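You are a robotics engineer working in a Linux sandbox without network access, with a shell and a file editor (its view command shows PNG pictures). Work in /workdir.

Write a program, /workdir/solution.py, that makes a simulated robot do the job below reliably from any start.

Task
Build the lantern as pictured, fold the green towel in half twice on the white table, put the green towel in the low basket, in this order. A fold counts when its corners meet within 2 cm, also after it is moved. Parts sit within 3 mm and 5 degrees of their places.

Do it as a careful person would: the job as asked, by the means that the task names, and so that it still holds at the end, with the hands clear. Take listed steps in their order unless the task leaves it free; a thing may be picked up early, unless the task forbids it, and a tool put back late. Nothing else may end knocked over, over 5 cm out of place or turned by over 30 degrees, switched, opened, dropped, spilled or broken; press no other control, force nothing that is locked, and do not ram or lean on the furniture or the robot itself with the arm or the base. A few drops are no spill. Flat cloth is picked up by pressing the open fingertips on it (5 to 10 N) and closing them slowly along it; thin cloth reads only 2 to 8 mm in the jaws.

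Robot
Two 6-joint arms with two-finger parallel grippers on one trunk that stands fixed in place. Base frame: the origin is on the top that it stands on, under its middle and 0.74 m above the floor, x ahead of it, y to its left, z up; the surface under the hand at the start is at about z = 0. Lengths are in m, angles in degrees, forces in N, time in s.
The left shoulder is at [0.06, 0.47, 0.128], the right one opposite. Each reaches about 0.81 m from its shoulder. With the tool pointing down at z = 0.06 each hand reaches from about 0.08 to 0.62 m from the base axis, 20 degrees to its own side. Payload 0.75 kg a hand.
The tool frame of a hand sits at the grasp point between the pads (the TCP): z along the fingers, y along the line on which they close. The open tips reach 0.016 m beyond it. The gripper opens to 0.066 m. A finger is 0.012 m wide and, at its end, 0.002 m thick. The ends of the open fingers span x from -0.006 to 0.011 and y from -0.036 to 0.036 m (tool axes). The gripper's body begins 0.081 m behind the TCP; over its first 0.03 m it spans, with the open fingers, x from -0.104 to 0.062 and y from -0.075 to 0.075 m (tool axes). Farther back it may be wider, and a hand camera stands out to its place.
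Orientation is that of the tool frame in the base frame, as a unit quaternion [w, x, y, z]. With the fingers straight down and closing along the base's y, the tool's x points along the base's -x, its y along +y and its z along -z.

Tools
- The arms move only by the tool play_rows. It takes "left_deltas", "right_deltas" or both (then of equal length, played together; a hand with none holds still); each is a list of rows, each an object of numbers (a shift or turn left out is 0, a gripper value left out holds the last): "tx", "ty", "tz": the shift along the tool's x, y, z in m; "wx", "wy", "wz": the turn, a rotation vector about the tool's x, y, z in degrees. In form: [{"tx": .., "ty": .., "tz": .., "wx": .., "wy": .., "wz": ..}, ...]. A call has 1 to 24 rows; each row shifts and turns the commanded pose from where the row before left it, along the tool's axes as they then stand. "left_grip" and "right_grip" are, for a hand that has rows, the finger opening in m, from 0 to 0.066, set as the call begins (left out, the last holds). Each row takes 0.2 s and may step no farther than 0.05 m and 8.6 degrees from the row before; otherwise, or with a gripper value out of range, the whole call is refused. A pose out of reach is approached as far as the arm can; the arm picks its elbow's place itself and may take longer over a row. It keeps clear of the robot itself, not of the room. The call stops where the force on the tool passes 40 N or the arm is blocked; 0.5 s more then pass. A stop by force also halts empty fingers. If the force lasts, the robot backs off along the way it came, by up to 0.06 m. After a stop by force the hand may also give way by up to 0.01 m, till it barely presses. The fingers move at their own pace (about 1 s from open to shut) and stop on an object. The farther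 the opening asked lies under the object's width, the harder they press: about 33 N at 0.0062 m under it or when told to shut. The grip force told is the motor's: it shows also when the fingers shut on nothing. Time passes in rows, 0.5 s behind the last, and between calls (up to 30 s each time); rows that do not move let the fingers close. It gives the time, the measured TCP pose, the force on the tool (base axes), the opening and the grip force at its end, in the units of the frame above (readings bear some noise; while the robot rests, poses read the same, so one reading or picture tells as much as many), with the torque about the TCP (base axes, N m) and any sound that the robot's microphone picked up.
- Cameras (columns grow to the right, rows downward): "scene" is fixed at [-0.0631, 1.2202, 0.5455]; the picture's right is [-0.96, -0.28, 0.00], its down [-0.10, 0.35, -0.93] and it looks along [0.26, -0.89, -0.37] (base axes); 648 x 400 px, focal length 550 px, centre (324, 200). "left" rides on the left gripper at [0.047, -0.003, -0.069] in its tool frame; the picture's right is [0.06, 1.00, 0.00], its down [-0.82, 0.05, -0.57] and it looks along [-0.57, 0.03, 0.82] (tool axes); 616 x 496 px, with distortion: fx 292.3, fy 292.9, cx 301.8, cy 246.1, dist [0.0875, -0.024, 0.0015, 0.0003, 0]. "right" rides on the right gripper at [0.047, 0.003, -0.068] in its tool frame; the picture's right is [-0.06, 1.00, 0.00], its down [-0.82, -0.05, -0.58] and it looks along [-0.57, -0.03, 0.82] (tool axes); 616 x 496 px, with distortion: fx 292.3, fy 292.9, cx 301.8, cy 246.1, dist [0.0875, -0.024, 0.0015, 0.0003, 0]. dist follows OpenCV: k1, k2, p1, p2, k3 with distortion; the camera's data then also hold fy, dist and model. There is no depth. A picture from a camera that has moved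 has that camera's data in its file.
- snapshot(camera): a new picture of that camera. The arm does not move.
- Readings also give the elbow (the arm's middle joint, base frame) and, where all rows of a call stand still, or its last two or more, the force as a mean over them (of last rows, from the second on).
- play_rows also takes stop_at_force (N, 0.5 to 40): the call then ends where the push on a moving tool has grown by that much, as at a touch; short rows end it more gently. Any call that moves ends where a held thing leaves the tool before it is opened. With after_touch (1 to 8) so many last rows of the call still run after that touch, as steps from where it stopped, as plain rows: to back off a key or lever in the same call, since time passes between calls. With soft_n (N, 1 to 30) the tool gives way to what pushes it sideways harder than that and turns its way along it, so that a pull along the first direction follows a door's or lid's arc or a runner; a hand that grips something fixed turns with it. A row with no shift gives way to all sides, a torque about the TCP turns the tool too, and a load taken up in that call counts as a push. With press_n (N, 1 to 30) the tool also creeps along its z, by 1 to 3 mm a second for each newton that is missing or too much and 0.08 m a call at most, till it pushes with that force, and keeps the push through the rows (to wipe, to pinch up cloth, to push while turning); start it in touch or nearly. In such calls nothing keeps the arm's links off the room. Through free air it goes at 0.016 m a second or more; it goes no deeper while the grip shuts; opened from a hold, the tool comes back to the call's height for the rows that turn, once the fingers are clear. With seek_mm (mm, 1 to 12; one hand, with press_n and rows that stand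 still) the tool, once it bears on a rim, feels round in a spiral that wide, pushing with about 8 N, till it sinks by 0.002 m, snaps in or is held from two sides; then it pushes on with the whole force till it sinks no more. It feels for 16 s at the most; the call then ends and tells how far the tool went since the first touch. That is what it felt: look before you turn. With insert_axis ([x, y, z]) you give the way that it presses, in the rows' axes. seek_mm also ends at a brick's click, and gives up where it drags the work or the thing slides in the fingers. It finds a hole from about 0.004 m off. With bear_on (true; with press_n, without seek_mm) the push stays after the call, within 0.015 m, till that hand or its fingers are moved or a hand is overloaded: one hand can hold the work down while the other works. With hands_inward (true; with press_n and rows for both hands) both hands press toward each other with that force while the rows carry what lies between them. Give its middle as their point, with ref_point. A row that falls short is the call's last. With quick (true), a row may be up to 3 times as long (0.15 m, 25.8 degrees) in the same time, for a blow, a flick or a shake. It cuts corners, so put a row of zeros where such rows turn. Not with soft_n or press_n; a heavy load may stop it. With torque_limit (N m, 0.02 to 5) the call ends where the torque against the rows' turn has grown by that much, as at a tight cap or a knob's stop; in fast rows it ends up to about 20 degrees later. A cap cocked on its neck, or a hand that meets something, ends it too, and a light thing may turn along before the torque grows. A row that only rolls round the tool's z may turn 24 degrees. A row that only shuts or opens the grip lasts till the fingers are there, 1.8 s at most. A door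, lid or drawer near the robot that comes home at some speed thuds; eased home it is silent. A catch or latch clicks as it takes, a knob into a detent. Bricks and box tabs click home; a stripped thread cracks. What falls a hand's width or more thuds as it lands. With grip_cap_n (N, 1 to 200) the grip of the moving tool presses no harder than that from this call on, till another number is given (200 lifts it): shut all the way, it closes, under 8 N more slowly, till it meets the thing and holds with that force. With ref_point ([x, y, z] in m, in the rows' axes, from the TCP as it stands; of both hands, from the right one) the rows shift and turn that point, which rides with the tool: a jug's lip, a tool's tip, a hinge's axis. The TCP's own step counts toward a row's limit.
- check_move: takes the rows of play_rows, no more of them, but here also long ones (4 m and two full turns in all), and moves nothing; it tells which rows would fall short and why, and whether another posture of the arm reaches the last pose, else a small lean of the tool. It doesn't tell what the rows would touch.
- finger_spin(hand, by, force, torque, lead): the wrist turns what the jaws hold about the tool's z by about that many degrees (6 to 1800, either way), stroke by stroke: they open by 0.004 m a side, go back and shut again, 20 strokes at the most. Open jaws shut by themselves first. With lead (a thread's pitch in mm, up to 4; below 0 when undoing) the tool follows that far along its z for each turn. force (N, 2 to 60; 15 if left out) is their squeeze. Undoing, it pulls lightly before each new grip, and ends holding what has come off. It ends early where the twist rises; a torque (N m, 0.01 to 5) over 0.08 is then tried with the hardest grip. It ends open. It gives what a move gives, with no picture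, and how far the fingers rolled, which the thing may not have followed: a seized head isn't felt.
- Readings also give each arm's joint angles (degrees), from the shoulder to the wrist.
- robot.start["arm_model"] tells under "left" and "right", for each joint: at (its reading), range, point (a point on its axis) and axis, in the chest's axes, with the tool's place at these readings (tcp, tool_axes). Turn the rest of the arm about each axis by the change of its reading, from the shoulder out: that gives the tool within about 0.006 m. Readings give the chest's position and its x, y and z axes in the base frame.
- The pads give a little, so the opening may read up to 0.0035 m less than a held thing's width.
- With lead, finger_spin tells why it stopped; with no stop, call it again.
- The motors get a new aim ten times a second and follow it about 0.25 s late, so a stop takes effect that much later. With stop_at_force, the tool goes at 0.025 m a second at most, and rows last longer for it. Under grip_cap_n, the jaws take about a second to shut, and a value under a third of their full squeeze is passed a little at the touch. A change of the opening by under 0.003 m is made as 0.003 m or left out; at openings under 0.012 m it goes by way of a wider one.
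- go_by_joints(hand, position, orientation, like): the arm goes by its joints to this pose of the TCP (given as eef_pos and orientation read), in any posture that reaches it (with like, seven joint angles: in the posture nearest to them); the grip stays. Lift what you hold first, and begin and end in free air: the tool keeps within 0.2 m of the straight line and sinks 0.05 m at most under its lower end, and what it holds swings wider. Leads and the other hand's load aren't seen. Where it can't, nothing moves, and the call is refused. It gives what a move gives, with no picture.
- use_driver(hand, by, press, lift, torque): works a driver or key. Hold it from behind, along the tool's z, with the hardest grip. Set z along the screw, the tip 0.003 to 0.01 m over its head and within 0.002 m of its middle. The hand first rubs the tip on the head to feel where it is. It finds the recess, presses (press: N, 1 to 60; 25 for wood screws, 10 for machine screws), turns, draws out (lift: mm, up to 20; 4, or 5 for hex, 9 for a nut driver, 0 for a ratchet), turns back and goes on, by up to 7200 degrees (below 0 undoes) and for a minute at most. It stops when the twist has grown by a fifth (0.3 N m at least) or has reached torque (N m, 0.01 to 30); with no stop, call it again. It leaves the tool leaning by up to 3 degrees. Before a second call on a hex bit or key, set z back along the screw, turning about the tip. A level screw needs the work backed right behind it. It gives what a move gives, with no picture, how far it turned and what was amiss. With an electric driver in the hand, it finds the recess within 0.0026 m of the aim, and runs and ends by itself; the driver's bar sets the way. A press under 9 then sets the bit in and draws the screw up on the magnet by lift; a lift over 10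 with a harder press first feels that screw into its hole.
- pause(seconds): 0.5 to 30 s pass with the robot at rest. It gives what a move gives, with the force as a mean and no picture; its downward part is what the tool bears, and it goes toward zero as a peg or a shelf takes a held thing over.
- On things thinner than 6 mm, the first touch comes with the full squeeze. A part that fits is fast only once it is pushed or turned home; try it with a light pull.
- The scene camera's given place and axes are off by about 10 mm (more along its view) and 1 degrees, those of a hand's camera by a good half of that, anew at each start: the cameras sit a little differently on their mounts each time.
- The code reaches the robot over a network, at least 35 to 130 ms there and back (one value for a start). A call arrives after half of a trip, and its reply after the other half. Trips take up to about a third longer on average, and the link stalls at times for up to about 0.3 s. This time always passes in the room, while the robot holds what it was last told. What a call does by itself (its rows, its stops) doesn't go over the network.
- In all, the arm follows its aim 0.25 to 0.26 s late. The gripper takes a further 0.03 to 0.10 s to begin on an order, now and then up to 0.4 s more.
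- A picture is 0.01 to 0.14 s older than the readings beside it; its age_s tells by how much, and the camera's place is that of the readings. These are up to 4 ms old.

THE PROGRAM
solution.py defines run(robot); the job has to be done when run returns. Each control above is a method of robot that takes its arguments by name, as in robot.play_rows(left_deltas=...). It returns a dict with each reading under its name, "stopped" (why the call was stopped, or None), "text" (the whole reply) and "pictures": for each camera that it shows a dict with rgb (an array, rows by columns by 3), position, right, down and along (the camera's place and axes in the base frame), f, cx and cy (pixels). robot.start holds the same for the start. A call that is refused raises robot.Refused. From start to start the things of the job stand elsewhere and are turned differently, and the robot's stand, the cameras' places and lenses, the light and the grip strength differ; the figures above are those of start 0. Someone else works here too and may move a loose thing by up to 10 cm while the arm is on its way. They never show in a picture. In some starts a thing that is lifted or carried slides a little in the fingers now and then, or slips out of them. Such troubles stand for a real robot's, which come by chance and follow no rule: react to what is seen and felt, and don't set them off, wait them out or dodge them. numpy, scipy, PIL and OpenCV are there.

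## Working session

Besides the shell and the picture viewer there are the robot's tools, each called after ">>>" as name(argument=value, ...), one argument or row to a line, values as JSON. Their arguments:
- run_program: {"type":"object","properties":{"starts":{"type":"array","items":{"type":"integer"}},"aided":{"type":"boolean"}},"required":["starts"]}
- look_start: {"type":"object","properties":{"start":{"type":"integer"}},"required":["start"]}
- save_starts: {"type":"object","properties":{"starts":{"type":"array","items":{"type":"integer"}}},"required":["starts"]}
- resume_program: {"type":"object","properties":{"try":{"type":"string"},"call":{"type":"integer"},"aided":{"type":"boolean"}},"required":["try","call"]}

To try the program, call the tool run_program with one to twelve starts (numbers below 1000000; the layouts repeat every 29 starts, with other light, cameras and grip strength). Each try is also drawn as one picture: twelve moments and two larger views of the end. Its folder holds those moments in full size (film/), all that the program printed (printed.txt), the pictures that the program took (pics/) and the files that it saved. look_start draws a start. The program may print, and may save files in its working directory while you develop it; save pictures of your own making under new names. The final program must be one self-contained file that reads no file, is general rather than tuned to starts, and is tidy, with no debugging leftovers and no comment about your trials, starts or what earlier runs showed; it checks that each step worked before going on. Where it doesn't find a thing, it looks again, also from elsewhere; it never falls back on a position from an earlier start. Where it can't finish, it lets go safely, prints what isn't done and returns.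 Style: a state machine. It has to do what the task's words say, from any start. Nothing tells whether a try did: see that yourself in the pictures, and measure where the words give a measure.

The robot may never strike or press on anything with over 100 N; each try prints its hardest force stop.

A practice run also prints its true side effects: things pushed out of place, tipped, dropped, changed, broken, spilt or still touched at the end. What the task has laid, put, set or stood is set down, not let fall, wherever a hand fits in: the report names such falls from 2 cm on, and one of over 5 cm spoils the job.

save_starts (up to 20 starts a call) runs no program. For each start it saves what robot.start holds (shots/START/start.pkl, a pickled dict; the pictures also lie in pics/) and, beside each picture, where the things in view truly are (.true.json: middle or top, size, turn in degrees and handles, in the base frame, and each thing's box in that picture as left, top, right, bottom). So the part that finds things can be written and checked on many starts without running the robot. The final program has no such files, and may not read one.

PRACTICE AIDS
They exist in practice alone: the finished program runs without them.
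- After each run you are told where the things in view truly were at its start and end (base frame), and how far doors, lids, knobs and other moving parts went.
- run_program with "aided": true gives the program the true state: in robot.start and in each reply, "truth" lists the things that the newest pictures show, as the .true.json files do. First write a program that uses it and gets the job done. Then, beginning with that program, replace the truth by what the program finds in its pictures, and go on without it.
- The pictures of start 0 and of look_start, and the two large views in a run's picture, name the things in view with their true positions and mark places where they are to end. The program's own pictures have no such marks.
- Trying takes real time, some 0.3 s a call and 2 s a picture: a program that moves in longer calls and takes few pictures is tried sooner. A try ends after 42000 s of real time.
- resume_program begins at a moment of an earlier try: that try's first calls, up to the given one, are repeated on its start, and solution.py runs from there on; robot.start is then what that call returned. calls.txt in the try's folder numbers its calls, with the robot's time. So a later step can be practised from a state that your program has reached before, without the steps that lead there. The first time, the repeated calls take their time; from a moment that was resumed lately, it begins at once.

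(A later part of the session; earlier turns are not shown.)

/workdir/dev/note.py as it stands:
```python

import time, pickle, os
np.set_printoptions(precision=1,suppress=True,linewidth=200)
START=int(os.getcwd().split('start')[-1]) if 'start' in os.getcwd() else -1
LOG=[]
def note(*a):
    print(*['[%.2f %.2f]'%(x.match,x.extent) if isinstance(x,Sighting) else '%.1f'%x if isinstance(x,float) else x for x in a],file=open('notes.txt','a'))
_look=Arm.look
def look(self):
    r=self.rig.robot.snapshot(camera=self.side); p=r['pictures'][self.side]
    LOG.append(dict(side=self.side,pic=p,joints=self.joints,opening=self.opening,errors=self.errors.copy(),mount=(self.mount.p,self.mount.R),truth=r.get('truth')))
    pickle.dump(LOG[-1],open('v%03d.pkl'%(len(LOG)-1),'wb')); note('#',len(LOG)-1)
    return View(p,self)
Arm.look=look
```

```bash
cd /workdir && cat src/70_towel*
```

```text
# ---------------------------------------------------------------- handling the towel

LOOKOUTS = [(0.35, 0.1, 0.0), (0.35, -0.2, 0.0), (0.35, -0.45, 0.0), (0.35, 0.35, 0.0)]
# How far the towel may lie from its place, by the number of folds: ahead or back, to the left, to the right, turned.
LEEWAY = [(0.015, 0.015, 0.015, 8), (0.045, 0.025, 0.018, 12), (0.07, 0.14, 0.021, 25)]
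LANDING = -0.02                            # how far to the right the left hand can lay an edge down while it leans back
INSET = 0.018                              # how far from its tip the fingers take a corner
CORNER_OPENING = 0.064
# How far the hands aim beyond their goals and beside them. The inner layers of the second fold come out longer
# than the outer ones; the first fold is laid aside by half of that, so that both pairs of corners share it.
FIRST_AIM, SECOND_AIM = {"left": (0.0215, 0.011), "right": (0.032, 0.016)}, {"left": (0.0235, 0.0005)}
# The way of the lower fingertip in under the folded towel: the share of the depth, and how far beside the hold.
SLICE, SLICE_LEAN = [(-0.33, 0.105), (0.22, 0.055), (0.61, 0.022), (0.83, -0.008), (1.0, 0.006)], 42
# The way of the fingertips as they lay it in the basket: along it, share of the way across, height, lean, rows.
# The hand leans as the towel lands just as it did when it took it, so that the upper half keeps its length.
LAY = [(0.06, 0.1, 0.315, 30, 6), (0.135, 0.1, 0.222, 42, 7), (0.1, 0.15, 0.183, 42, 4), (0.028, 0.35, 0.107, 42, 6),
       (-0.03, 0.45, 0.055, 30, 5), (-0.065, 0.45, 0.038, 30, 4)]
OPEN_END, OPEN_SIDE = -1, 1                # the edges that meet at the corners of the folded towel
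TUG_ASIDE = {OPEN_END: -0.022, OPEN_SIDE: 0.028}
TUG_LEAN, TUG_STROKE = 15, 0.014
EMPTY = 0.001                              # fingers that shut farther than this hold no cloth
HOLDING = {1: 0.002, 2: 0.004, 4: 0.0085}  # and farther than this, not all of so many layers
HANGING = 0.008                            # the same for four layers once they hang in them


def within_reach(arm, tips, R):
    """The hand with its fingertips at a point, leaning away from the shoulder as far as that takes."""
    for lean in range(0, 61):
        pose = tips_at(tips, turned(direction(arm.bearing(tips) - 90) * lean) @ R)
        joints = arm.joints_for(pose)
        if joints is not None and joints[2] > 36:
            return pose
    raise Trouble(f"the {arm.side} hand cannot reach {tips.round(3)}")


def at_ease(arm, *poses):
    """Whether the arm reaches these poses with some way left in every joint."""
    joints = [arm.joints_for(pose, margin=4) for pose in poses]
    return all(q is not None and 36 < q[2] < 155 for q in joints)


def track(arm, stops):
    """Rows that take the fingertips through these (point, axes, number of rows)."""
    last, path = Pose(arm.target.outward(TIPS), arm.target.R), []
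    for point, R, count in stops:
        goal = Pose(point, within_reach(arm, point, R).R)
        between = [last.toward(goal, (i + 1) / count) for i in range(count)]
        path += [arm.needs(within_reach(arm, pose.p, pose.R)) for pose in between]
        last = goal
    return path


def rise_angle(layers, opening):
    """The lean at which one fingertip stands on the table and the other on so many layers."""
    return np.degrees(np.arcsin(min(0.5, (0.0035, 0.0055)[layers - 1] / max(opening, MM))))


def edge_at(rim, across):
    """How far inward the towel begins at a place beside a corner."""
    inward = rim[(np.abs(rim[:, 1] - across) < 0.008) & (np.abs(rim[:, 0]) < 0.02), 0]
    return inward.mean() - 0.001 if len(inward) else 0.0


class Pinch:
    """A hand's hold on an edge of the towel: the outer finger comes from beside it, the inner one from above."""

    def __init__(self, arm, inward, facing, aside=0.0, depth=0.04, opening=0.055):
        self.arm, self.inward, self.opening = arm, inward, opening
        self.along, self.across = direction(inward), direction(inward + 90)
        self.facing = facing               # where the camera looks, from the inward heading
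        self.aside = aside                 # how far the hold is from the corner, along `across`
        self.depth = depth                 # and how far from the edge
        self.nod = 0.0

    def axes(self, lean, nod=0.0):
        """The hand with its fingertips leaning inward, and by `nod` the way that the camera looks."""
        return turned(-self.across * lean) @ hand_axes(self.inward + self.facing, nod)

    def pose(self, tips, lean):
        return tips_at(tips, self.axes(lean, self.nod))

    def gape(self, opening, lean):
        """From between the fingertips to the tip of the inner finger."""
        jaws = self.axes(lean, self.nod)[:, 1]
        return jaws * np.sign(jaws @ self.along) * opening / 2


class Hands:
    """What the two hands can do with cloth: look at it, slide it, take it, carry it and let it go."""

    def __init__(self, rig, lantern):
        self.rig, self.left, self.right = rig, rig.left, rig.right
        self.lantern, self.basket = lantern, None
        self.paths, self.summit = {}, 0    # the carry under way, and the row from which it goes on rather than back

    def other(self, arm):
        return self.right if arm is self.left else self.left

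    def nearer_arm(self, point):
        return self.left if point[1] > 0 else self.right

    def room(self, arm, pose, opening=OPEN):
        """How far the hand in this pose stays from the other hand, the lantern, the trunk, the basket and the table's back."""
        points, others = pose.outward(hand_hull(opening)), self.other(arm).target.outward(hand_hull(0.0))
        posts = np.array([(*self.lantern[:2], FOOT.radius, SEAT[CROWN] + CROWN.height), (0, 0, 0.05, 0.5)])
        return min(np.linalg.norm(points[:, None] - others, axis=2).min() - 0.025, clearance(points, posts),
                   self.basket.clearance(points) - 0.004, (0.545 + 0.3 * points[:, 2] - points[:, 0]).min())

    def reach(self, arm, pose):
        """Goes to a pose over the lantern and the basket, or just over the towel if it is near."""
        arm.travel(pose, 0.07 if length((arm.target.p - pose.p)[:2]) < 0.08 else 0.15, OPEN)

    def park(self, arm):
        bearing = -35 if arm is self.left else 35
        pose = Pose(at_height(arm.shoulder + direction(bearing) * 0.2, 0.22), hand_axes(bearing))
        if length(arm.target.p - pose.p) > 0.02:
            arm.travel(pose, 0.15, OPEN)

    def camera_over(self, arm, spot, yaw, height, lean=0):
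        """The hand with its camera at this height and the spot in the part of the picture that the fingers leave free."""
        for lean in range(lean, 50, 2):
            R = hand_axes(yaw, lean)
            eye = at_height(spot, height) - direction(yaw) * height * np.tan(np.radians(lean + 14))
            pose = Pose(eye - R @ arm.mount.p, R)
            if arm.reaches(pose) and arm.needs(pose)[2] > 34:
                return pose
        raise Trouble(f"the {arm.side} hand cannot look at {spot.round(3)}")

    def look_at(self, spot):
        arm = self.nearer_arm(spot)
        self.park(self.other(arm))
        arm.travel(self.camera_over(arm, spot, arm.bearing(spot), 0.32), 0.15, OPEN)
        return arm.look()

    def inspect(self, arm, corner):
        """A close view of a corner of the towel."""
        ways = []
        for aside in (0, -20, 20, -40, 40, -60, 60):
            for lean in (14, 6):
                try:
                    pose = self.camera_over(arm, corner.tip, corner.inward + aside, 0.165, lean)
                except Trouble:
                    continue
                ways += [pose] if self.room(arm, pose) > 0.015 else []
        self.reach(arm, ways[0] if ways else self.camera_over(arm, corner.tip, arm.bearing(corner.tip), 0.2))
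        return arm.look()

    def settle(self, arm, point, R, opening=None):
        """Brings the fingertips to rest at a point in free air, from above."""
        for attempt in range(5):
            arm.play(arm.ease_down(tips_at(point, R), 0.005), opening)
            if length(arm.tips - point) < 0.0012:
                break

    def touch(self, arm, point, R, opening=None, deepest=0.016):
        """Lowers the fingertips till they bear on something at this point or not far below it; gives their height."""
        lag = 0.002 * max(1.0, length((point - arm.shoulder)[:2]) / 0.39) ** 2     # less than this is the joints' friction
        self.settle(arm, point + UP * 0.013, R, opening)
        for height in point[2] + np.arange(0.003, -deepest, -0.0015):
            arm.move(tips_at(at_height(point, height), R), step=0.003, free=False)
            if arm.tips[2] > height + lag:
                return arm.tips[2]
        raise Trouble("the fingers find nothing to rest on")

    def slide(self, grip, goal, turn, layers):
        """Slides and turns the towel by pressing the open fingertips on it."""
        def poses(yaw, lean, z):
            return [tips_at(at_height(grip + (goal - grip) * share, z), hand_axes(yaw + turn * share, lean))
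                    for share in np.linspace(0, 1, 7)]

        ways = [(lean + abs(wrapped(yaw + turn / 2 - arm.bearing(grip))) / 10, arm, yaw, lean)
                for arm in (self.left, self.right) for yaw in heading(goal - grip) + np.array([0, 180]) for lean in range(0, 46, 3)
                if at_ease(arm, *poses(yaw, lean, 0.0), *poses(yaw, lean, 0.06))]
        if not ways:
            raise Trouble("the towel is out of reach")
        _, arm, yaw, lean = min(ways, key=lambda way: way[0])
        self.park(self.other(arm))
        self.reach(arm, poses(yaw, lean, 0.06)[0])
        height = self.touch(arm, at_height(grip, layers * LAYER), hand_axes(yaw, lean)) - 0.0035
        arm.move(*poses(yaw, lean, height), step=0.008, free=False)
        note("slid", arm.side, lean, grip / MM, (goal - grip) / MM, turn, (arm.tips - goal) / MM, arm.force)
        arm.move(arm.target.shifted(UP * 0.05), step=0.01)

    def way_to(self, arm, corner):
        """The hand's axes for a corner: the fingers close across it, and lean only along it."""
        ways = []
        for half_turn in (0, 180):
            for skew in range(-15, 16, 5):
                for lean in range(-21, 46, 3):
                    poses = [tips_at(corner.inset(INSET) + UP * z, hand_axes(corner.inward + half_turn + skew, lean)) for z in (0, 0.05)]
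                    if at_ease(arm, *poses):
                        room = min(0.02, *(self.room(arm, pose, CORNER_OPENING) for pose in poses))
                        awkward = abs(lean) * (2 if lean < 0 else 1) + 1.5 * abs(skew) + half_turn / 10 + abs(arm.needs(poses[0])[5]) / 10
                        ways += [(awkward - 2 * room / MM, poses[0].R)] if room > 0 else []
        if not ways:
            raise Trouble("a corner of the towel is out of reach")
        return min(ways, key=lambda way: way[0])[1]

    def hover(self, arm, point, R):
        """Brings the fingertips down to a point, and no lower, as they begin to shut: that makes the arm sink a little."""
        aim = point
        for attempt in range(3):
            self.settle(arm, point + UP * 0.0145, R, CORNER_OPENING)
            arm.move(tips_at(aim, R), step=0.002, free=False)
            arm.hold_still(2, grip=CORNER_OPENING - 0.008)
            note("hover", (arm.tips - point) / MM)
            if arm.tips[2] > point[2] - 0.0018:
                break
            aim = aim + UP * (point[2] - arm.tips[2]) / 2

    def take(self, arm, corner, below=0):
        """Takes a corner from above: one that lies within the towel, or one with so many layers right under it."""
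        for attempt in range(2):
            R = self.way_to(arm, corner)
            self.reach(arm, tips_at(corner.inset(INSET) + UP * 0.05, R))
            guess, corner = corner, find_corner(arm.look(), corner, 0.04)
            if corner is None:
                raise Trouble("a corner of the towel is not where it was")
            if length(corner.tip - guess.tip) < 0.025 and abs(wrapped(corner.inward - guess.inward)) < 15:
                break
        place, beside = corner.inset(INSET), at_height(corner.inset(-0.025), 0)
        under = self.touch(arm, beside if below else at_height(place, LAYER), R, CORNER_OPENING) + below * LAYER
        for height in under + np.arange(0.0055, -0.003, -0.0014):      # the fingers shut just clear of the cloth below
            self.hover(arm, at_height(place, height), R)
            at = arm.tips - at_height(place, under)
            arm.hold_still(5, grip=0)
            note("take", arm.side, "touch", under / MM, "shut", at / MM, (arm.tips[2] - under) / MM, "lean", 180 - Pose(R=R).tilt(), "w", arm.opening / MM)
            if arm.opening > HOLDING[1]:
                return corner
        raise Trouble("the fingers have missed the towel")

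    def sight_edge(self, pinch, corner, layers, stations):
        """Looks closely at the edge beside a corner, with a nod that suits these (inward, across, lean) of the fingertips.
        Gives a frame at the corner, with x inward, and the towel's rim in it."""
        arm, height = pinch.arm, level((layers + 1) // 2)
        frame = Pose(at_height(corner.tip, 0), about_z(pinch.inward))

        def poses(nod):
            lookout = frame.outward(np.array([0.01, np.clip(pinch.aside, -0.02, 0.02), 0])) - pinch.axes(0, max(nod, 0))[:, 2] * 0.08
            places = [(lookout, 4 * layers)] + [(frame.outward(np.array([x, y, 0])), tilt) for x, y, tilt in stations]
            return [tips_at(place, pinch.axes(tilt, nod)) for place, tilt in places]

        for attempt in range(2):
            nods = [nod for nod in range(-30, 31, 3) if at_ease(arm, *poses(nod))]
            if not nods:
                raise Trouble("an edge of the towel is out of reach")
            pinch.nod = min(nods, key=abs)
            self.reach(arm, poses(pinch.nod)[0])
            view = arm.look()
            guess, corner = corner, find_corner(view, Corner(at_height(corner.tip, height), corner.inward), 0.035, uppermost=False)
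            if corner is None:
                raise Trouble("a corner of the towel is not where it was")
            frame = Pose(at_height(corner.tip, 0), frame.R)
            if length((corner.tip - guess.tip)[:2]) < 0.025:
                break
        return frame, frame.inward(np.pad(Spread([view], height).rim, ((0, 0), (0, 1))))

    def straddle(self, pinch, corner, layers):
        """Sets the open fingers astride the edge beside a corner and presses them down."""
        arm, lean = pinch.arm, rise_angle(layers, pinch.opening)
        scooping = [(pinch.depth, pinch.aside, rise_angle(layers, 0))] if layers > 1 else []
        frame, rim = self.sight_edge(pinch, corner, layers, [(0.01, pinch.aside, lean)] + scooping)
        edge, R = frame.outward(np.array([edge_at(rim, pinch.aside), pinch.aside, 0])), pinch.axes(lean, pinch.nod)
        middle = edge + pinch.along * (pinch.depth - pinch.opening / 2)
< truncated lines 268-387 >
....width
                self.folds = int(np.clip(round(np.log2(self.size / (spread.depth * spread.width))), 0, 2))
                self.open_corner = Corner(spread.corners[0].tip, spread.turn + 45)
                note("spread", self.folds, spread.area * 1e4, spread.middle[:2] / MM, spread.turn, *[c.tip[:2] / MM for c in spread.corners])
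                return spread
            if spread.area > 0.01:
                crowd = (np.linalg.norm(spread.unseen[:, None] - spread.unseen, axis=2) < 0.1).sum(1)
                spots.insert(0, at_height(spread.unseen[crowd.argmax()], 0))
        raise Trouble("the towel is not wholly in sight")

    def flaps(self):
        """The corners that lie turned over on the open towel, each with the place where it belongs."""
        flaps = [(self.spread.flap(corner), corner.tip) for corner in self.spread.corners]
        return [(flap, place) for flap, place in flaps if flap]

    def turn_back(self, corners, below=0):
        """Each hand takes a corner and lays it out flat at its place."""
        stops = {}
        for arm, (corner, place) in corners.items():
            start = self.hands.take(arm, corner, below).tip
            way, half, R = unit(at_height(place - start, 0)), length(place - start) / 2, arm.target.R
            stops[arm] = [(at_height(start + way * (half - 0.015), max(half - 0.025, 0.035)), R, 6 + 3 * below),
                          (at_height(place - way * min(0.065, 0.8 * half), 0.035), turned(np.cross(UP, way) * 15) @ R, 7 + 3 * below)]
        self.hands.carry(stops, 1)
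        self.hands.release(*stops)

    def open_flap(self):
        corner, place = self.flaps()[-1]
        arm = self.hands.nearer_arm(0.7 * corner.tip + 0.3 * place)
        self.hands.park(self.hands.other(arm))
        self.turn_back({arm: (corner, place)})

    def open_fold(self):
        spread = self.spread
        back = direction(spread.turn) * 2 * spread.depth if self.folds == 1 else direction(spread.turn + 90) * 2 * spread.width
        self.turn_back({arm: (top, top.tip + back + unit(back) * 0.04) for arm, top in self.tops.items()}, self.folds)

    def place(self):
        """The middle and the turn that the towel should have for the next step: in reach, clear of the basket and the lantern."""
        basket, half = self.hands.basket, self.spread.width / 2
        rim = basket.frame.outward(np.array([[-1, 1, 0], [1, 1, 0]]) * [basket.LENGTH / 2, basket.WIDTH / 2, 0])[:, 1].max()
        right_end = max(min((-0.16, -0.16, -0.11)[self.folds], self.hands.lantern[1] - 0.11 - 2 * half), rim + 0.155)
        if self.folds == 0 and right_end + 2 * half > self.left.shoulder[1] - 0.07:      # the left hand needs room before its own arm
            return np.array([0.335, right_end + half, 0.0]), -5
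        return np.array([(0.325, 0.275, 0.275)[self.folds], right_end + half, 0.0]), 0

    def out_of_place(self):
        (place, slant), (along, leftward, rightward, turn) = self.place(), LEEWAY[self.folds]
        off = place - self.spread.middle
        return abs(off[0]) > along or not -leftward < off[1] < rightward or abs(slant - self.spread.turn) > turn

    def slide(self):
        (place, slant), middle = self.place(), self.spread.middle
        way, turn = place - middle, slant - self.spread.turn
        if length(way) < 0.03 and abs(turn) > 5:                   # it is turned by drawing one end aside
            way = direction(self.spread.turn + 90) * np.sign(way[1])
        grip = middle if self.folds == 2 else self.spread.leading_spot(way, 0.038)
        self.hands.slide(grip, place + about_z(turn) @ (grip - middle), turn, 2 ** self.folds)
        self.spread.middle = place

    def fold(self, pinches, goals, span, aim, lean):
        """Lifts the pinched edge upright, sights the goals of its corners again and lays it down on them."""
        hands, layers = self.hands, 2 ** self.folds
        arms, rows = [pinch.arm for pinch in pinches], int(span / 0.035)
        note("shut", *[arm.opening / MM for arm in arms]); tr(self, '')
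        if any(arm.opening < HOLDING[layers] for arm in arms):
            raise Trouble("the fingers have missed the towel")
        self.goals = dict(zip(arms, goals))

        def stop(pinch, height, lean, rows, back=0.0, nod=0.0):
            """The fingertips with so much of the cloth hanging from them, the rest lying where it belongs."""
            height, (beyond, beside) = min(height, span / 2 - pinch.depth), aim[pinch.arm.side]
            place = (at_height(self.goals[pinch.arm].tip, height + 0.002 + 0.006 * layers) + pinch.across * (pinch.aside + beside)
                     + pinch.along * (beyond - pinch.depth - height - back))
            return place, pinch.axes(lean, nod), rows

        def lift(pinch):
            """The way up. For the second fold it draws the rest of the towel along to where its goal is to lie."""
            start = at_height(pinch.arm.tips, 0.025) + pinch.along * 0.015, pinch.arm.target.R, 3
            if self.folds == 0:
                return [start, stop(pinch, span, 12, rows, 0.01)]
            taut, R, _ = stop(pinch, span, 12, rows, 0.112)
            return [start, (taut + pinch.across * 0.02, R, rows), stop(pinch, span, 12, 4, 0.01, -12)]

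        def sight_goal(pinch):
            """The cloth in the jaws may hide the goal or pass for it; in doubt the hand turns aside and looks again."""
            expected = self.goals[pinch.arm]

            def stray(corner):
                return abs((corner.tip - expected.tip) @ pinch.across) if corner else np.inf

            seen = find_corner(pinch.arm.look(), expected, 0.04 + 0.02 * self.folds, uppermost=False)
            if self.folds and stray(seen) > 0.007:
                hands.carry({pinch.arm: [stop(pinch, span, 2, 2, 0.01, -12)]}, 0, free=True)
                seen = min(seen, find_corner(pinch.arm.look(), expected, 0.06, uppermost=False), key=stray)
            note("goal", pinch.arm.side, ((seen or expected).tip - expected.tip)[:2] / MM)
            return seen or expected

        def landing(pinch):
            """The way down, on which the hand leans back as far as the robot's body lets it."""
            for back in range(lean, 9, -4):
                place, R, _ = last = stop(pinch, 0.015 + 0.005 * layers, -back, 5)
                if not pinch.arm.meets_robot(*(within_reach(pinch.arm, place + pinch.along * 0.005 + shift, R) for shift in (0, away))):
                    break
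            note("landing", back)
            return [stop(pinch, span, 10, 2), stop(pinch, 0.05, -0.6 * back, rows), last]

        away = pinches[0].along * 0.04 + UP * 0.035
        hands.carry({pinch.arm: lift(pinch) for pinch in pinches}, 3, free=True)
        for pinch in pinches:
            self.goals[pinch.arm] = sight_goal(pinch)
            if self.folds:                 # with no pleat in the jaws, the corners come down nearer to the fingers
                pinch.aside -= np.interp(pinch.arm.opening, (0.005, 0.0058), (0.009, 0.0))
        hands.carry({pinch.arm: landing(pinch) for pinch in pinches}, 0)
        hands.release(*arms, opening=0.03, away=away)

    def fold_once(self):
        near_right, far_right, far_left, near_left = self.spread.corners
        inward, arms = self.spread.turn + 180, (self.right, self.left)
        pinches = [Pinch(self.right, inward, -90, -0.018, opening=0.045), Pinch(self.left, inward, 90, 0.018, opening=0.045)]
        for pinch, corner in zip(pinches, (far_right, far_left)):
            self.hands.straddle(pinch, corner, 1)
        self.rig.play({arm: [None] * 5 for arm in arms}, dict.fromkeys(arms, 0), free=False)
        for pinch in pinches:              # any other hold than on a plain pleat leaves less of the edge beyond the jaws
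            pinch.depth -= np.interp(pinch.arm.opening, (0.003, 0.004, 0.008), (0.005, 0.0, 0.004))
        goals = [Corner(goal.tip - direction(inward) * 0.015, goal.inward) for goal in (near_right, near_left)]
        self.fold(pinches, goals, self.spread.depth, FIRST_AIM, 35)

    def fold_twice(self):
        near_right, _, _, near_left = self.spread.corners
        pinch = Pinch(self.left, self.spread.turn - 90, 90, 0.05, 0.043, 0.049)
        self.hands.park(self.right)
        self.hands.straddle(pinch, near_left, 2)
        self.hands.scoop(pinch)
        goal = Corner(near_right.tip - pinch.along * np.clip(LANDING - near_right.tip[1], 0, 0.17), near_right.inward)
        self.fold([pinch], [goal], self.spread.width, SECOND_AIM, 28)

    def corners_meet(self, tolerance):
        """Whether the uppermost corners lie on those below; one that doesn't show is taken to lie where it was sighted."""
        near_right, _, _, near_left = self.spread.corners
        corners = {self.right: near_right, self.left: near_left} if self.folds == 1 else {self.left: near_right}
        self.hands.park(self.right)
        gaps, self.tops = [], {}
        for arm, corner in corners.items():
            highest, lowest = (Corner(at_height(corner.tip, level(layers)), corner.inward) for layers in (2 * self.folds, 1))
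            view = self.hands.inspect(arm, highest)
            fallen_short = self.folds == 1 and find_corner(view, Corner(highest.inset(0.1), corner.inward), 0.07)
            top = fallen_short or find_corner(view, highest, 0.035) or find_corner(view, highest, 0.07)
            outline = find_corner(view, lowest, 0.035, uppermost=False) or find_corner(view, lowest, 0.07, uppermost=False)
            if top is None or outline is None:
                raise Trouble("a corner of the fold is not to be seen")
            self.tops[arm], goal = top, self.goals.get(arm, outline)
            gaps += [length((top.tip - lower.tip)[:2]) for lower in (outline, goal)]
            self.overhang = (goal.tip - outline.tip) @ direction(self.spread.turn + 90)
            note("misfit", arm.side, (top.tip - outline.tip)[:2] / MM, (top.tip - goal.tip)[:2] / MM)
        juts_out = self.folds == 2 and (goal.tip - top.tip) @ direction(self.spread.turn) > 0.012     # no tug draws it back
        if max(gaps) > tolerance or juts_out:
            return False
        self.goals, self.ledges = {}, {}
        return True

    def even_up(self, edge, allowed, floor=0.0):
        """Draws the uppermost layer out if it ends too far short of the others, as long as that helps; tells whether it did."""
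        top = floor + level(2 ** self.folds)
        pinch = Pinch(self.right, self.open_corner.inward - 45 * edge, 90 * edge, TUG_ASIDE[edge], opening=0.032)
        self.hands.park(self.left)
        frame, rim = self.hands.sight_edge(pinch, self.open_corner, 4, [(0.02, pinch.aside, TUG_LEAN)])
        self.spread.middle = self.spread.middle + at_height(frame.p - self.open_corner.tip, 0)
        self.open_corner.tip = frame.p
        ledge = ledge_width(self.right.look(), frame, edge, top)
        note("ledge", ledge / MM)
        self.ledges.setdefault(edge, []).append(ledge)
        in_vain = np.sum(np.diff(self.ledges[edge]) > -0.0015)
        if ledge < allowed or in_vain > (1 if ledge > 0.018 else 0):
            return False
        inward = edge_at(rim, pinch.aside) + max(0.005, ledge - 0.02) + 0.006 * in_vain
        self.hands.tug(pinch, frame.outward(np.array([inward, pinch.aside, top - 0.007])))
        return True

    def pick_up(self):
        """Takes all four layers by their open end, beside the corners, and lifts them till they hang free."""
        hands, arm, corner, self.ledges = self.hands, self.right, self.open_corner, {}
        self.pinch = pinch = Pinch(arm, self.spread.turn + 90, -90, -0.032, np.clip(0.04 + self.overhang, 0.038, 0.05))
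        hands.slice_under(pinch, corner)
        self.overhang = max(self.overhang, 0.0) + 0.005            # any further attempt reaches deeper
        note("shut", arm.opening / MM); tr(self, '')
        if arm.opening < HOLDING[4]:
            raise Trouble("the fingers have not caught all layers")
        start = arm.tips

        def lift(*stops, free=True):
            hands.carry({arm: [(at_height(start, z) + pinch.along * inward, pinch.axes(lean, pinch.nod), rows)
                               for inward, z, lean, rows in stops]}, len(stops), free)

        lift((0.025, 0.075, 30, 5), (0.068, 0.13, 24, 5))
        strip = corner.tip + pinch.along * 0.043 - pinch.across * 0.05
        green, _, valid = cloth_from_above(arm.look(), Chart(strip - (0.03, 0.012, 0), strip + (0.03, 0.012, 0), 0.002), level(1))
        note("left behind", (green * valid).sum() / valid.sum() * 100, valid.mean() * 100)
        left_behind = (green * valid).sum() > 0.65 * valid.sum()
        if left_behind:                    # the rising fold has pushed that layer aside
            start = start + pinch.across * 0.008
        if left_behind or arm.opening < HANGING:
            lift((0.035, 0.075, 30, 5), (0.0, start[2] + 0.003, SLICE_LEAN, 5), free=False)
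            raise Trouble("the lowest layer is not in the hold")
        lift((0.075, 0.22, 12, 4), (0.075, 0.33, 12, 4))

    def lay_in(self):
        """Sights the basket again, lets the towel's lower end down at its far end and draws the rest toward the near end."""
        hands, arm = self.hands, self.right
        centred = self.spread.depth / 2 + self.pinch.aside

        def over_basket(x, y, z, lean, rows):
            point, axes = hands.basket.frame.outward(np.array([x, y, z])), Pinch(arm, hands.basket.turn, -90).axes
            lean = next((less for less in range(lean, 0, -3) if at_ease(arm, tips_at(point, axes(less)))), 12)
            return point, axes(lean), rows

        known = hands.basket
        for x, y, rows in ((0.0, 0.13, 16), (0.08, 0.06, 4), (-0.08, 0.06, 5)):
            hands.carry({arm: [over_basket(x, y, 0.33, 12, rows)]}, 0, free=True)
            seen = find_basket([arm.look()], hands.basket.middle, 3, known.turn + np.arange(-30, 31, 1.5))
            if seen and length(seen.middle - known.middle) < 0.015:
                hands.basket = known
                break
            hands.basket = seen or hands.basket
        self.layer_lost = arm.opening < HANGING - 0.0006
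        stops = [over_basket(x, centred * share, z, lean, rows) for x, share, z, lean, rows in LAY]
        note("lean", *[180 - Pose(R=R).tilt() for _, R, _ in stops])
        hands.carry({arm: stops}, 0); tr(self, '')
        hands.release(arm, away=-arm.target.R[:, 2] * 0.07)

    def lies_in_basket(self):
        basket = self.hands.basket
        spread = Spread([self.hands.look_at(basket.middle + direction(basket.turn) * end) for end in (-0.1, 0.04)], 0.025)
        note("inside", spread.area * 1e4, basket.overstep(np.pad(spread.rim, ((0, 0), (0, 1)))) / MM)
        if spread.area < 0.02 or basket.overstep(np.pad(spread.rim, ((0, 0), (0, 1)))) > 0.008:
            return False
        self.open_corner = Corner(spread.measure().corners[3].tip, spread.turn - 45)
        return True
```

```bash
cd /workdir && cat src/90_job* && cat src/30_arm* && cat mk.sh final.sh
```

```text
# ---------------------------------------------------------------- the job

class Job:
    """The state machine. Each state does one step and names the next; trouble leads to its fallback state."""

    FALLBACK = {"survey": "survey", "place_foot": "put_back", "pick_part": "put_back", "stand_part_up": "put_back",
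                "fit_part": "put_back", "check_part": "put_back", "put_back": "put_back", "find_basket": "find_basket",
                "even_first_fold": "fold_twice", "even_end": "even_side", "even_side": "pick_up_towel",
                "check_basket": "finish", "even_in_basket": "finish"}
    SETBACKS, ATTEMPTS = 16, 10            # allowed for one part or one fold; and how often the towel is handled for a fold
    TOLERANCE = {1: 0.023, 2: 0.045}       # how far apart the corners of a fresh fold may seem to lie
    MEETING = 0.02                         # and how far in the end

    def __init__(self, robot):
        self.rig = Rig(robot)
        self.lantern, self.towel = Lantern(self.rig), None
        self.state, self.setbacks, self.attempts = "survey", 0, 0
        self.parts = list(PARTS)           # still to be put in place
        self.carried = False               # whether the part in turn has been over the lantern
        self.good_folds, self.in_basket = 0, False

    def step(self):
        try:
            self.state = getattr(self, self.state)()
        except (Trouble, self.rig.robot.Refused) as trouble:
            print(f"{self.state}: {trouble}")
            note("TROUBLE", trouble)
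            grave = isinstance(trouble, Jam) or self.state in ("survey", "check_fold")      # more of the same seldom helps
            self.setbacks += 5 if grave else 1
            if self.state == "finish":
                self.state = None
            else:
                self.state = self.FALLBACK.get(self.state, "let_go") if self.setbacks <= self.SETBACKS else "finish"

    def park(self, arm, bearing):
        arm.travel(Pose(at_height(arm.shoulder + direction(bearing) * 0.24, 0.24), hand_axes(bearing)), 0.2, OPEN)

    def survey(self):
        self.park(self.rig.right, 40)
        self.lantern.survey(-2 * self.setbacks)
        self.park(self.rig.left, 0)
        self.lantern.calibrate_other_arm(self.rig.right)
        self.park(self.rig.right, 40)
        return "place_foot"

    def next_part(self):
        self.parts.pop(0)
        self.setbacks, self.carried = 0, False
        return "pick_part" if self.parts else "find_basket"

    def place_foot(self):
        site = self.lantern.site()
        if length((site - self.lantern.places[FOOT])[:2]) > 0.01:
            self.lantern.pick(FOOT)
            self.lantern.set_down(FOOT, site)
            if not self.lantern.find_foot(self.rig.left.look(), 0.006):
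                raise Trouble("the foot does not stand where it was set down")
        return self.next_part()

    def pick_part(self):
        self.lantern.pick(self.parts[0])
        return "stand_part_up" if is_lying(Pose(R=self.lantern.tilt)) else "fit_part"

    def stand_part_up(self):
        self.lantern.set_down(self.parts[0], self.lantern.stood_at)
        return "pick_part"

    def fit_part(self):
        self.carried = True
        self.lantern.fit(self.parts[0])
        return "check_part"

    def check_part(self):
        self.carried = False
        if not self.lantern.is_seated(self.parts[0]):
            raise Trouble(f"the {self.parts[0].name} does not sit in its place")
        self.lantern.accept(self.parts[0])
        return self.next_part()

    def put_back(self):
        fallen = self.lantern.part_lost or self.carried and not self.lantern.is_holding()
        self.lantern.put_back(self.parts[0])
        self.carried, self.lantern.part_lost = fallen, False
        if self.lantern.foot_lost:
            self.lantern.look_for(FOOT)
        if self.parts[0] is FOOT:
            return "place_foot"
        return "check_part" if fallen else "pick_part"

    def find_basket(self):
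        self.towel = self.towel or Towel(self.rig, self.lantern.places[FOOT])
        self.towel.find_basket()
        return "look_at_towel"

    def look_at_towel(self):
        towel = self.towel
        towel.look_over()
        if self.good_folds == 2 and towel.hands.basket.overstep(towel.spread.middle[None]) < 0:
            return "check_basket"
        self.good_folds = min(self.good_folds, towel.folds)
        if towel.folds > self.good_folds:
            return "check_fold"
        if towel.folds == 0 and towel.flaps():
            return "open_flap"
        return "slide_towel" if towel.out_of_place() else ("fold_once", "even_first_fold", "even_end")[towel.folds]

    def attempt(self, action):
        """Does something to the towel, unless that has been tried too often."""
        self.attempts += 1
        if self.attempts > self.ATTEMPTS:
            self.setbacks = self.SETBACKS
            raise Trouble("the towel does not do as it should")
        action()

    def open_flap(self):
        self.attempt(self.towel.open_flap)
        return "look_at_towel"

    def slide_towel(self):
        self.attempt(self.towel.slide)
        return "look_at_towel"

    def fold_once(self):
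        self.attempt(self.towel.fold_once)
        return "look_at_towel"

    def fold_twice(self):
        self.attempt(self.towel.fold_twice)
        return "look_at_towel"

    def check_fold(self):
        if not self.towel.corners_meet(self.TOLERANCE[self.towel.folds]):
            print("check_fold: the corners do not meet")
            return "open_fold"
        self.good_folds, self.setbacks, self.attempts = self.towel.folds, 0, 0
        return "slide_towel" if self.towel.out_of_place() else ("even_first_fold", "even_end")[self.good_folds - 1]

    def open_fold(self):
        self.attempt(self.towel.open_fold)
        return "look_at_towel"

    def even_first_fold(self):
        return "even_first_fold" if self.towel.even_up(OPEN_SIDE, 0.0075) else "fold_twice"

    def even_end(self):
        return "even_end" if self.towel.even_up(OPEN_END, 0.0135) else "even_side"

    def even_side(self):
        if self.towel.even_up(OPEN_SIDE, 0.0085):
            return "even_side"
        return "slide_towel" if self.towel.out_of_place() else "pick_up_towel"

    def pick_up_towel(self):
        self.attempt(self.towel.pick_up)
        return "lay_in_basket"

    def lay_in_basket(self):
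        self.towel.lay_in()
        return "check_basket"

    def check_basket(self):
        self.in_basket = self.towel.lies_in_basket()
        return "even_in_basket" if self.in_basket else "finish"

    def even_in_basket(self):
        return "even_in_basket" if self.towel.even_up(OPEN_END, 0.0145, Basket.FLOOR) else "finish"

    def let_go(self):
        self.towel.hands.let_go()
        return "find_basket" if self.good_folds == 2 else "look_at_towel"

    def finish(self):
        """Frees both hands, takes them out of the way and tells what is left undone."""
        undone = [f"the lantern's {shape.name} is not in its place" for shape in self.parts]
        undone += ["the towel is not folded twice"] * (self.good_folds < 2) + ["the towel is not in the basket"] * (not self.in_basket)
        if self.in_basket and (self.towel.layer_lost or self.towel.ledges.get(OPEN_END, [np.inf])[-1] > self.MEETING):
            undone.append("the corners of the towel are not seen to meet")
        print("Not done: " + "; ".join(undone) if undone else "Done.")
        if self.towel:
            self.towel.hands.let_go()
        elif self.lantern.held is not None:
            self.lantern.put_back(self.parts[0])
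        self.park(self.rig.left, -20)
        self.park(self.rig.right, 20)


def run(robot):
    job = Job(robot)
    while job.state:
        job.step()

# ---------------------------------------------------------------- arms

UPPER_ARM, FOREARM, HAND = np.array([0.05955, 0.0, 0.3]), 0.3, 0.1998
JOINT_LIMITS = np.array([[-172, -100, 22, -100, 12, -170], [172, 67, 174, 100, 122, 170]])
ELBOW_LIMIT = -0.575                                       # there may be a wall on the right
FRICTION = np.array([0.17, 0.17, 0.4, 0.2, 0.22, 0.15])    # how far each joint trails its command, degrees
SHOULDER_FRICTION, SHOULDER_SAG = 1.1, 2.45                # more of it, and sag, for each metre of reach
STILL = dict.fromkeys(("tx", "ty", "tz", "wx", "wy", "wz"), 0.0)
OPEN = 0.066
TIPS = np.array([0.0025, 0.0, 0.016])                      # between the fingertips, tool frame


def tips_at(point, R):
    return Pose(point - R @ TIPS, R)


class Arm:
    """One arm: its kinematics, its calibration and its moves. Poses are true poses unless named otherwise."""

    def __init__(self, rig, side):
        self.rig, self.side = rig, side
        start = rig.robot.start
        self.shoulder = np.add(start["arm_model"][side]["point"][1], start["chest position"])
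        self.errors = np.zeros(12)         # joint offsets; shift and turn of the hand on the wrist (mm, degrees)
        self.tint = np.ones(3)             # the white table as this hand's camera shows it
        self.read(start)
        picture = start["pictures"][side]
        axes = Rotation.from_matrix(np.c_[picture["right"], picture["down"], picture["along"]]).as_matrix()
        self.mount = self.read_pose.inverse() * Pose(picture["position"], axes)
        self.restart()

    def read(self, reply):
        w, x, y, z = reply[self.side + "_orientation"]
        self.read_pose = Pose(reply[self.side + "_eef_pos"], Rotation.from_quat([x, y, z, w]).as_matrix())
        self.joints = self.solve(self.read_pose, stretch=True)
        self.opening = reply[self.side + "_gripper_width"]
        self.force = np.array(reply[self.side + "_ft_force"])

    def chain(self, joints):
        upper = about_z(joints[0]) @ about_y(joints[1])
        fore = upper @ about_y(joints[2])
        R = fore @ about_z(joints[3]) @ about_y(joints[4]) @ about_z(joints[5])
        return Pose(self.shoulder + upper @ UPPER_ARM + fore[:, 2] * FOREARM + R[:, 2] * HAND, R)

    def solve(self, pose, stretch=False):
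        """Joint angles, elbow up, for a pose as the arm reads it; None beyond its reach."""
        wrist = pose.p - pose.R[:, 2] * HAND - self.shoulder
        upper, skew = length(UPPER_ARM), np.arctan2(UPPER_ARM[0], UPPER_ARM[2])
        cosine = (wrist @ wrist - upper ** 2 - FOREARM ** 2) / (2 * upper * FOREARM)
        if abs(cosine) > 1 and not stretch:
            return None
        bend = np.arccos(np.clip(cosine, -1, 1))
        lift = (np.arctan2(length(wrist[:2]), wrist[2]) - skew
                - np.arctan2(FOREARM * np.sin(bend), upper + FOREARM * np.cos(bend)))
        waist, lift, elbow = heading(wrist), np.degrees(lift), np.degrees(bend + skew)
        M = (about_z(waist) @ about_y(lift + elbow)).T @ pose.R
        return np.array([waist, lift, elbow, heading(M[:, 2]), np.degrees(np.arccos(np.clip(M[2, 2], -1, 1))),
                         heading([-M[2, 0], M[2, 1]])])

    def true_pose(self, joints, errors=None):
        errors = self.errors if errors is None else errors
        return self.chain(joints + errors[:6]) * Pose.of(errors[6:])

    def joints_for(self, pose, margin=0.0):
        """The readings at which the hand truly has this pose; None where it cannot."""
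        joints = self.solve(pose * Pose.of(self.errors[6:]).inverse())
        if joints is None:
            return None
        joints = joints - self.errors[:6]
        elbow = self.shoulder + about_z(joints[0]) @ about_y(joints[1]) @ UPPER_ARM
        free = (JOINT_LIMITS[0] + margin < joints).all() and (joints < JOINT_LIMITS[1] - margin).all() and elbow[1] > ELBOW_LIMIT
        return joints if free else None

    def reaches(self, *poses):
        return all(self.joints_for(pose) is not None for pose in poses)

    @property
    def pose(self):
        return self.true_pose(self.joints)

    @property
    def tips(self):
        return self.pose.outward(TIPS)

    @property
    def target(self):
        return self.true_pose(self.aim)

    def bearing(self, point):
        return heading(np.asarray(point)[:2] - self.shoulder[:2])

    def needs(self, pose):
        joints = self.joints_for(pose)
        if joints is None:
            raise Trouble(f"the {self.side} hand cannot reach {pose.p.round(3)}")
        return joints

    def meets_robot(self, *poses):
        """Whether the arm would meet the robot's body on the straight way through these poses."""
        stops = [self.read_pose] + [self.chain(self.needs(pose)) for pose in poses]
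        steps = [start.inverse() * end for start, end in zip(stops, stops[1:])]
        rows = [dict(zip(STILL, map(float, np.r_[step.p, turn_of(step.R)]))) for step in steps]
        return "would meet" in self.rig.robot.check_move(**{self.side + "_deltas": rows})["text"]

    def swing(self, pose, start=None):
        """Joint angles, row by row, of an arc about the shoulder to this pose."""
        start, goal = self.aim if start is None else start, self.needs(pose)
        first, last = (self.chain(np.r_[0, q[1:]]).p - self.shoulder for q in (start, goal))
        travel = length(last - first) + np.radians(abs(goal[0] - start[0])) * max(first[0], last[0])
        turn = np.abs(goal - start)
        spin = abs(goal[0] - start[0] - goal[5] + start[5]) + turn[3] + abs((goal - start)[[1, 2, 4]].sum())
        count = int(max(travel / 0.04, spin / 7.5, turn.max() / 12)) + 1
        path = []
        for share in np.linspace(0, 1, count + 1)[1:-1]:
            joints = start + (goal - start) * share
            place = self.shoulder + about_z(joints[0]) @ (first + (last - first) * share)
            path.append(self.solve(Pose(place, self.chain(joints).R), stretch=True))
        return path + [goal]

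    def line(self, *poses, step=0.02, start=None):
        """Joint angles, row by row, of straight lines through these poses."""
        start, path = start or self.target, []
        for pose in poses:
            count = int(max(length(pose.p - start.p) / step, length(turn_of(start.R.T @ pose.R)) / 7.5)) + 1
            path += [self.needs(start.toward(pose, (i + 1) / count)) for i in range(count)]
            start = pose
        return path

    def rows_to(self, joints):
        """Rows to these joint angles; the command leads each joint by its friction."""
        reach = length((self.chain(joints).p - self.shoulder)[:2])
        friction = FRICTION + np.eye(6)[1] * SHOULDER_FRICTION * reach
        self.lead = np.clip(self.lead + 8 * (joints - self.aim), -friction, friction)
        self.aim = joints
        start, goal = self.command, self.chain(joints + self.lead - np.eye(6)[1] * SHOULDER_SAG * (reach - 0.24))
        whole = start.inverse() * goal
        count = int(max(length(whole.p) / 0.049, length(turn_of(whole.R)) / 8.5)) + 1
        rows = []
        for i in range(count):
            pose = start.toward(goal, (i + 1) / count)
            step = self.command.inverse() * pose
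            shift, turn = step.p.round(4), turn_of(step.R).round(2)       # as finely as the robot takes them
            rows.append(dict(zip(STILL, map(float, np.r_[shift, turn]))))
            self.command = self.command * Pose(shift, turned(turn))
        return rows

    def restart(self):
        """After a stop the robot's command starts afresh from where the hand is."""
        self.command, self.aim, self.lead, self.trust = self.read_pose, self.joints, np.zeros(6), 1.0

    def follow_press(self):
        """A call with a set push moves the command along the fingers, to somewhat beyond the touch."""
        along = self.read_pose.R[:, 2]
        self.command = self.command.shifted(along * ((self.read_pose.p - self.chain(self.aim).p) @ along + 0.01))
        self.aim, self.trust = self.joints, 1.0

    def learn(self):
        """A hand that has come to rest off its aim in free air tells where the command really is."""
        aim = self.chain(self.aim)
        self.command = aim.toward(self.read_pose, self.trust) * aim.inverse() * self.command
        self.trust = max(0.5, self.trust * 0.7)

    def play(self, path, grip=None, **options):
        return self.rig.play({self: path}, {self: grip}, **options)

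    def go(self, pose, grip=None):
        return self.play(self.swing(pose), grip)

    def move(self, *poses, step=0.02, **options):
        return self.play(self.line(*poses, step=step), **options)

    def hold_still(self, rows, grip=None, **options):
        return self.play([None] * rows, grip, free=False, **options)

    def above(self, pose, height):
        """The pose with the fingertips raised to this height, drawn in or out where the reach ends."""
        lifted = pose.shifted(UP * max(0.0, height - pose.outward(TIPS)[2]))
        for inward in sorted(np.arange(-0.06, 0.2, 0.01), key=abs) if lifted.p[2] > pose.p[2] else []:
            drawn_in = lifted.shifted(-direction(self.bearing(pose.p)) * inward)
            if self.reaches(drawn_in) and self.needs(drawn_in)[2] > 32:
                return drawn_in
        return pose

    def rise(self, height):
        """Rows that bring the fingertips up to this height."""
        start = self.target
        top = self.above(start, height)
        return self.line(top, step=0.03) if top.p[2] > start.p[2] + 0.005 else []

    def travel(self, pose, height, grip=None):
        """Goes to a pose with the fingertips at least this high on the way."""
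        above = self.above(pose, height)
        path = self.rise(height)
        path += self.swing(above, start=path[-1] if path else None)
        if above.p[2] > pose.p[2]:
            path += self.line(pose, step=0.025, start=above)
        return self.play(path, grip)

    def ease_down(self, pose, drop):
        """Rows that come straight down onto a pose; each joint ends from the same side every time."""
        top, start = pose.shifted(UP * drop), self.target
        path = self.line(start.shifted(UP * max(0.0, top.p[2] - start.p[2])), top, step=0.008)
        side = np.where(self.needs(pose) - path[-1] < -0.02, -1, 1)
        return path + [path[-1] - side * [0.3, 0, 0, 0.5, 0, 0], path[-1], path[-1]] + self.line(pose, step=0.002, start=top)

    def look(self):
        return View(self.rig.robot.snapshot(camera=self.side)["pictures"][self.side], self)

    def get_to_know_camera(self, views):
        self.mount = find_mount(views, self.mount)
        self.tint = np.median([view.white / view.white[1] for view in views], axis=0)

    def viewpoint(self, place, spot, twist=0.0):
        """The hand at `place` with `spot` in the part of the picture that the fingers leave free."""
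        sight = spot - place - UP * 0.06
        lean = np.degrees(np.arctan2(length(sight[:2]) + 0.04, -sight[2])) - 24
        return Pose(place, turned(unit(sight) * twist) @ hand_axes(heading(sight), lean))


class Rig:
    """Both arms and the calls that move them."""

    def __init__(self, robot):
        self.robot = robot
        self.left, self.right = Arm(self, "left"), Arm(self, "right")

    def play(self, paths, grips, free=True, **options):
        """Plays paths of joint angles together; None is a row that stands still."""
        todo = {arm: list(path) for arm, path in paths.items()}
        while any(todo.values()):
            rows = {arm: [] for arm in todo}
            while any(todo.values()) and max(map(len, rows.values())) < 21:
                for arm, path in todo.items():
                    joints = path.pop(0) if path else None
                    rows[arm] += [STILL] if joints is None else arm.rows_to(joints)
                for some in rows.values():
                    some += [STILL] * (max(map(len, rows.values())) - len(some))
            call = {arm.side + "_deltas": some for arm, some in rows.items()}
            call.update({arm.side + "_grip": float(np.clip(grip, 0, OPEN)) for arm, grip in grips.items() if grip is not None})
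            reply = self.robot.play_rows(**call, **options)
            self.left.read(reply)
            self.right.read(reply)
            cut_short = reply["stopped"] or any("out of reach" in key for key in reply)
            for arm in todo:
                if cut_short:
                    arm.restart()
                elif "press_n" in options:
                    arm.follow_press()
                elif free and not any(todo.values()):
                    arm.learn()
            if reply["stopped"] and "stop_at_force" not in options:
                reason = reply["stopped"].split(";")[0]
                raise (Slip if "left the tool" in reason else Jam if "force" in reason else Trouble)(reason)
            if cut_short:
                break
        return reply
#!/bin/bash
# usage: mk.sh [python lines]  builds the practice solution.py from src/*, the practice hooks and the given lines
cd /workdir; (cat src/*.py dev/note.py dev/hooks.py; for x in "$@"; do if [ -f "$x" ]; then cat "$x"; else echo "$x"; fi; done) > solution.py; python3 -c "import ast;ast.parse(open('/workdir/solution.py').read())" && wc -l solution.py
#!/bin/bash
# builds the tidy solution.py
cd /workdir; cat src/*.py | grep -v -E '^\s*note\(|^\s*at = arm\.tips|self\.force = ' | sed -e "s/; tr(self, '')//" > solution.py
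python3 -c "import ast;ast.parse(open('/workdir/solution.py').read())" && wc -l solution.py; grep -n -E 'note\(|\btr\(|truth|open\(|pickle|print\(' solution.py
```

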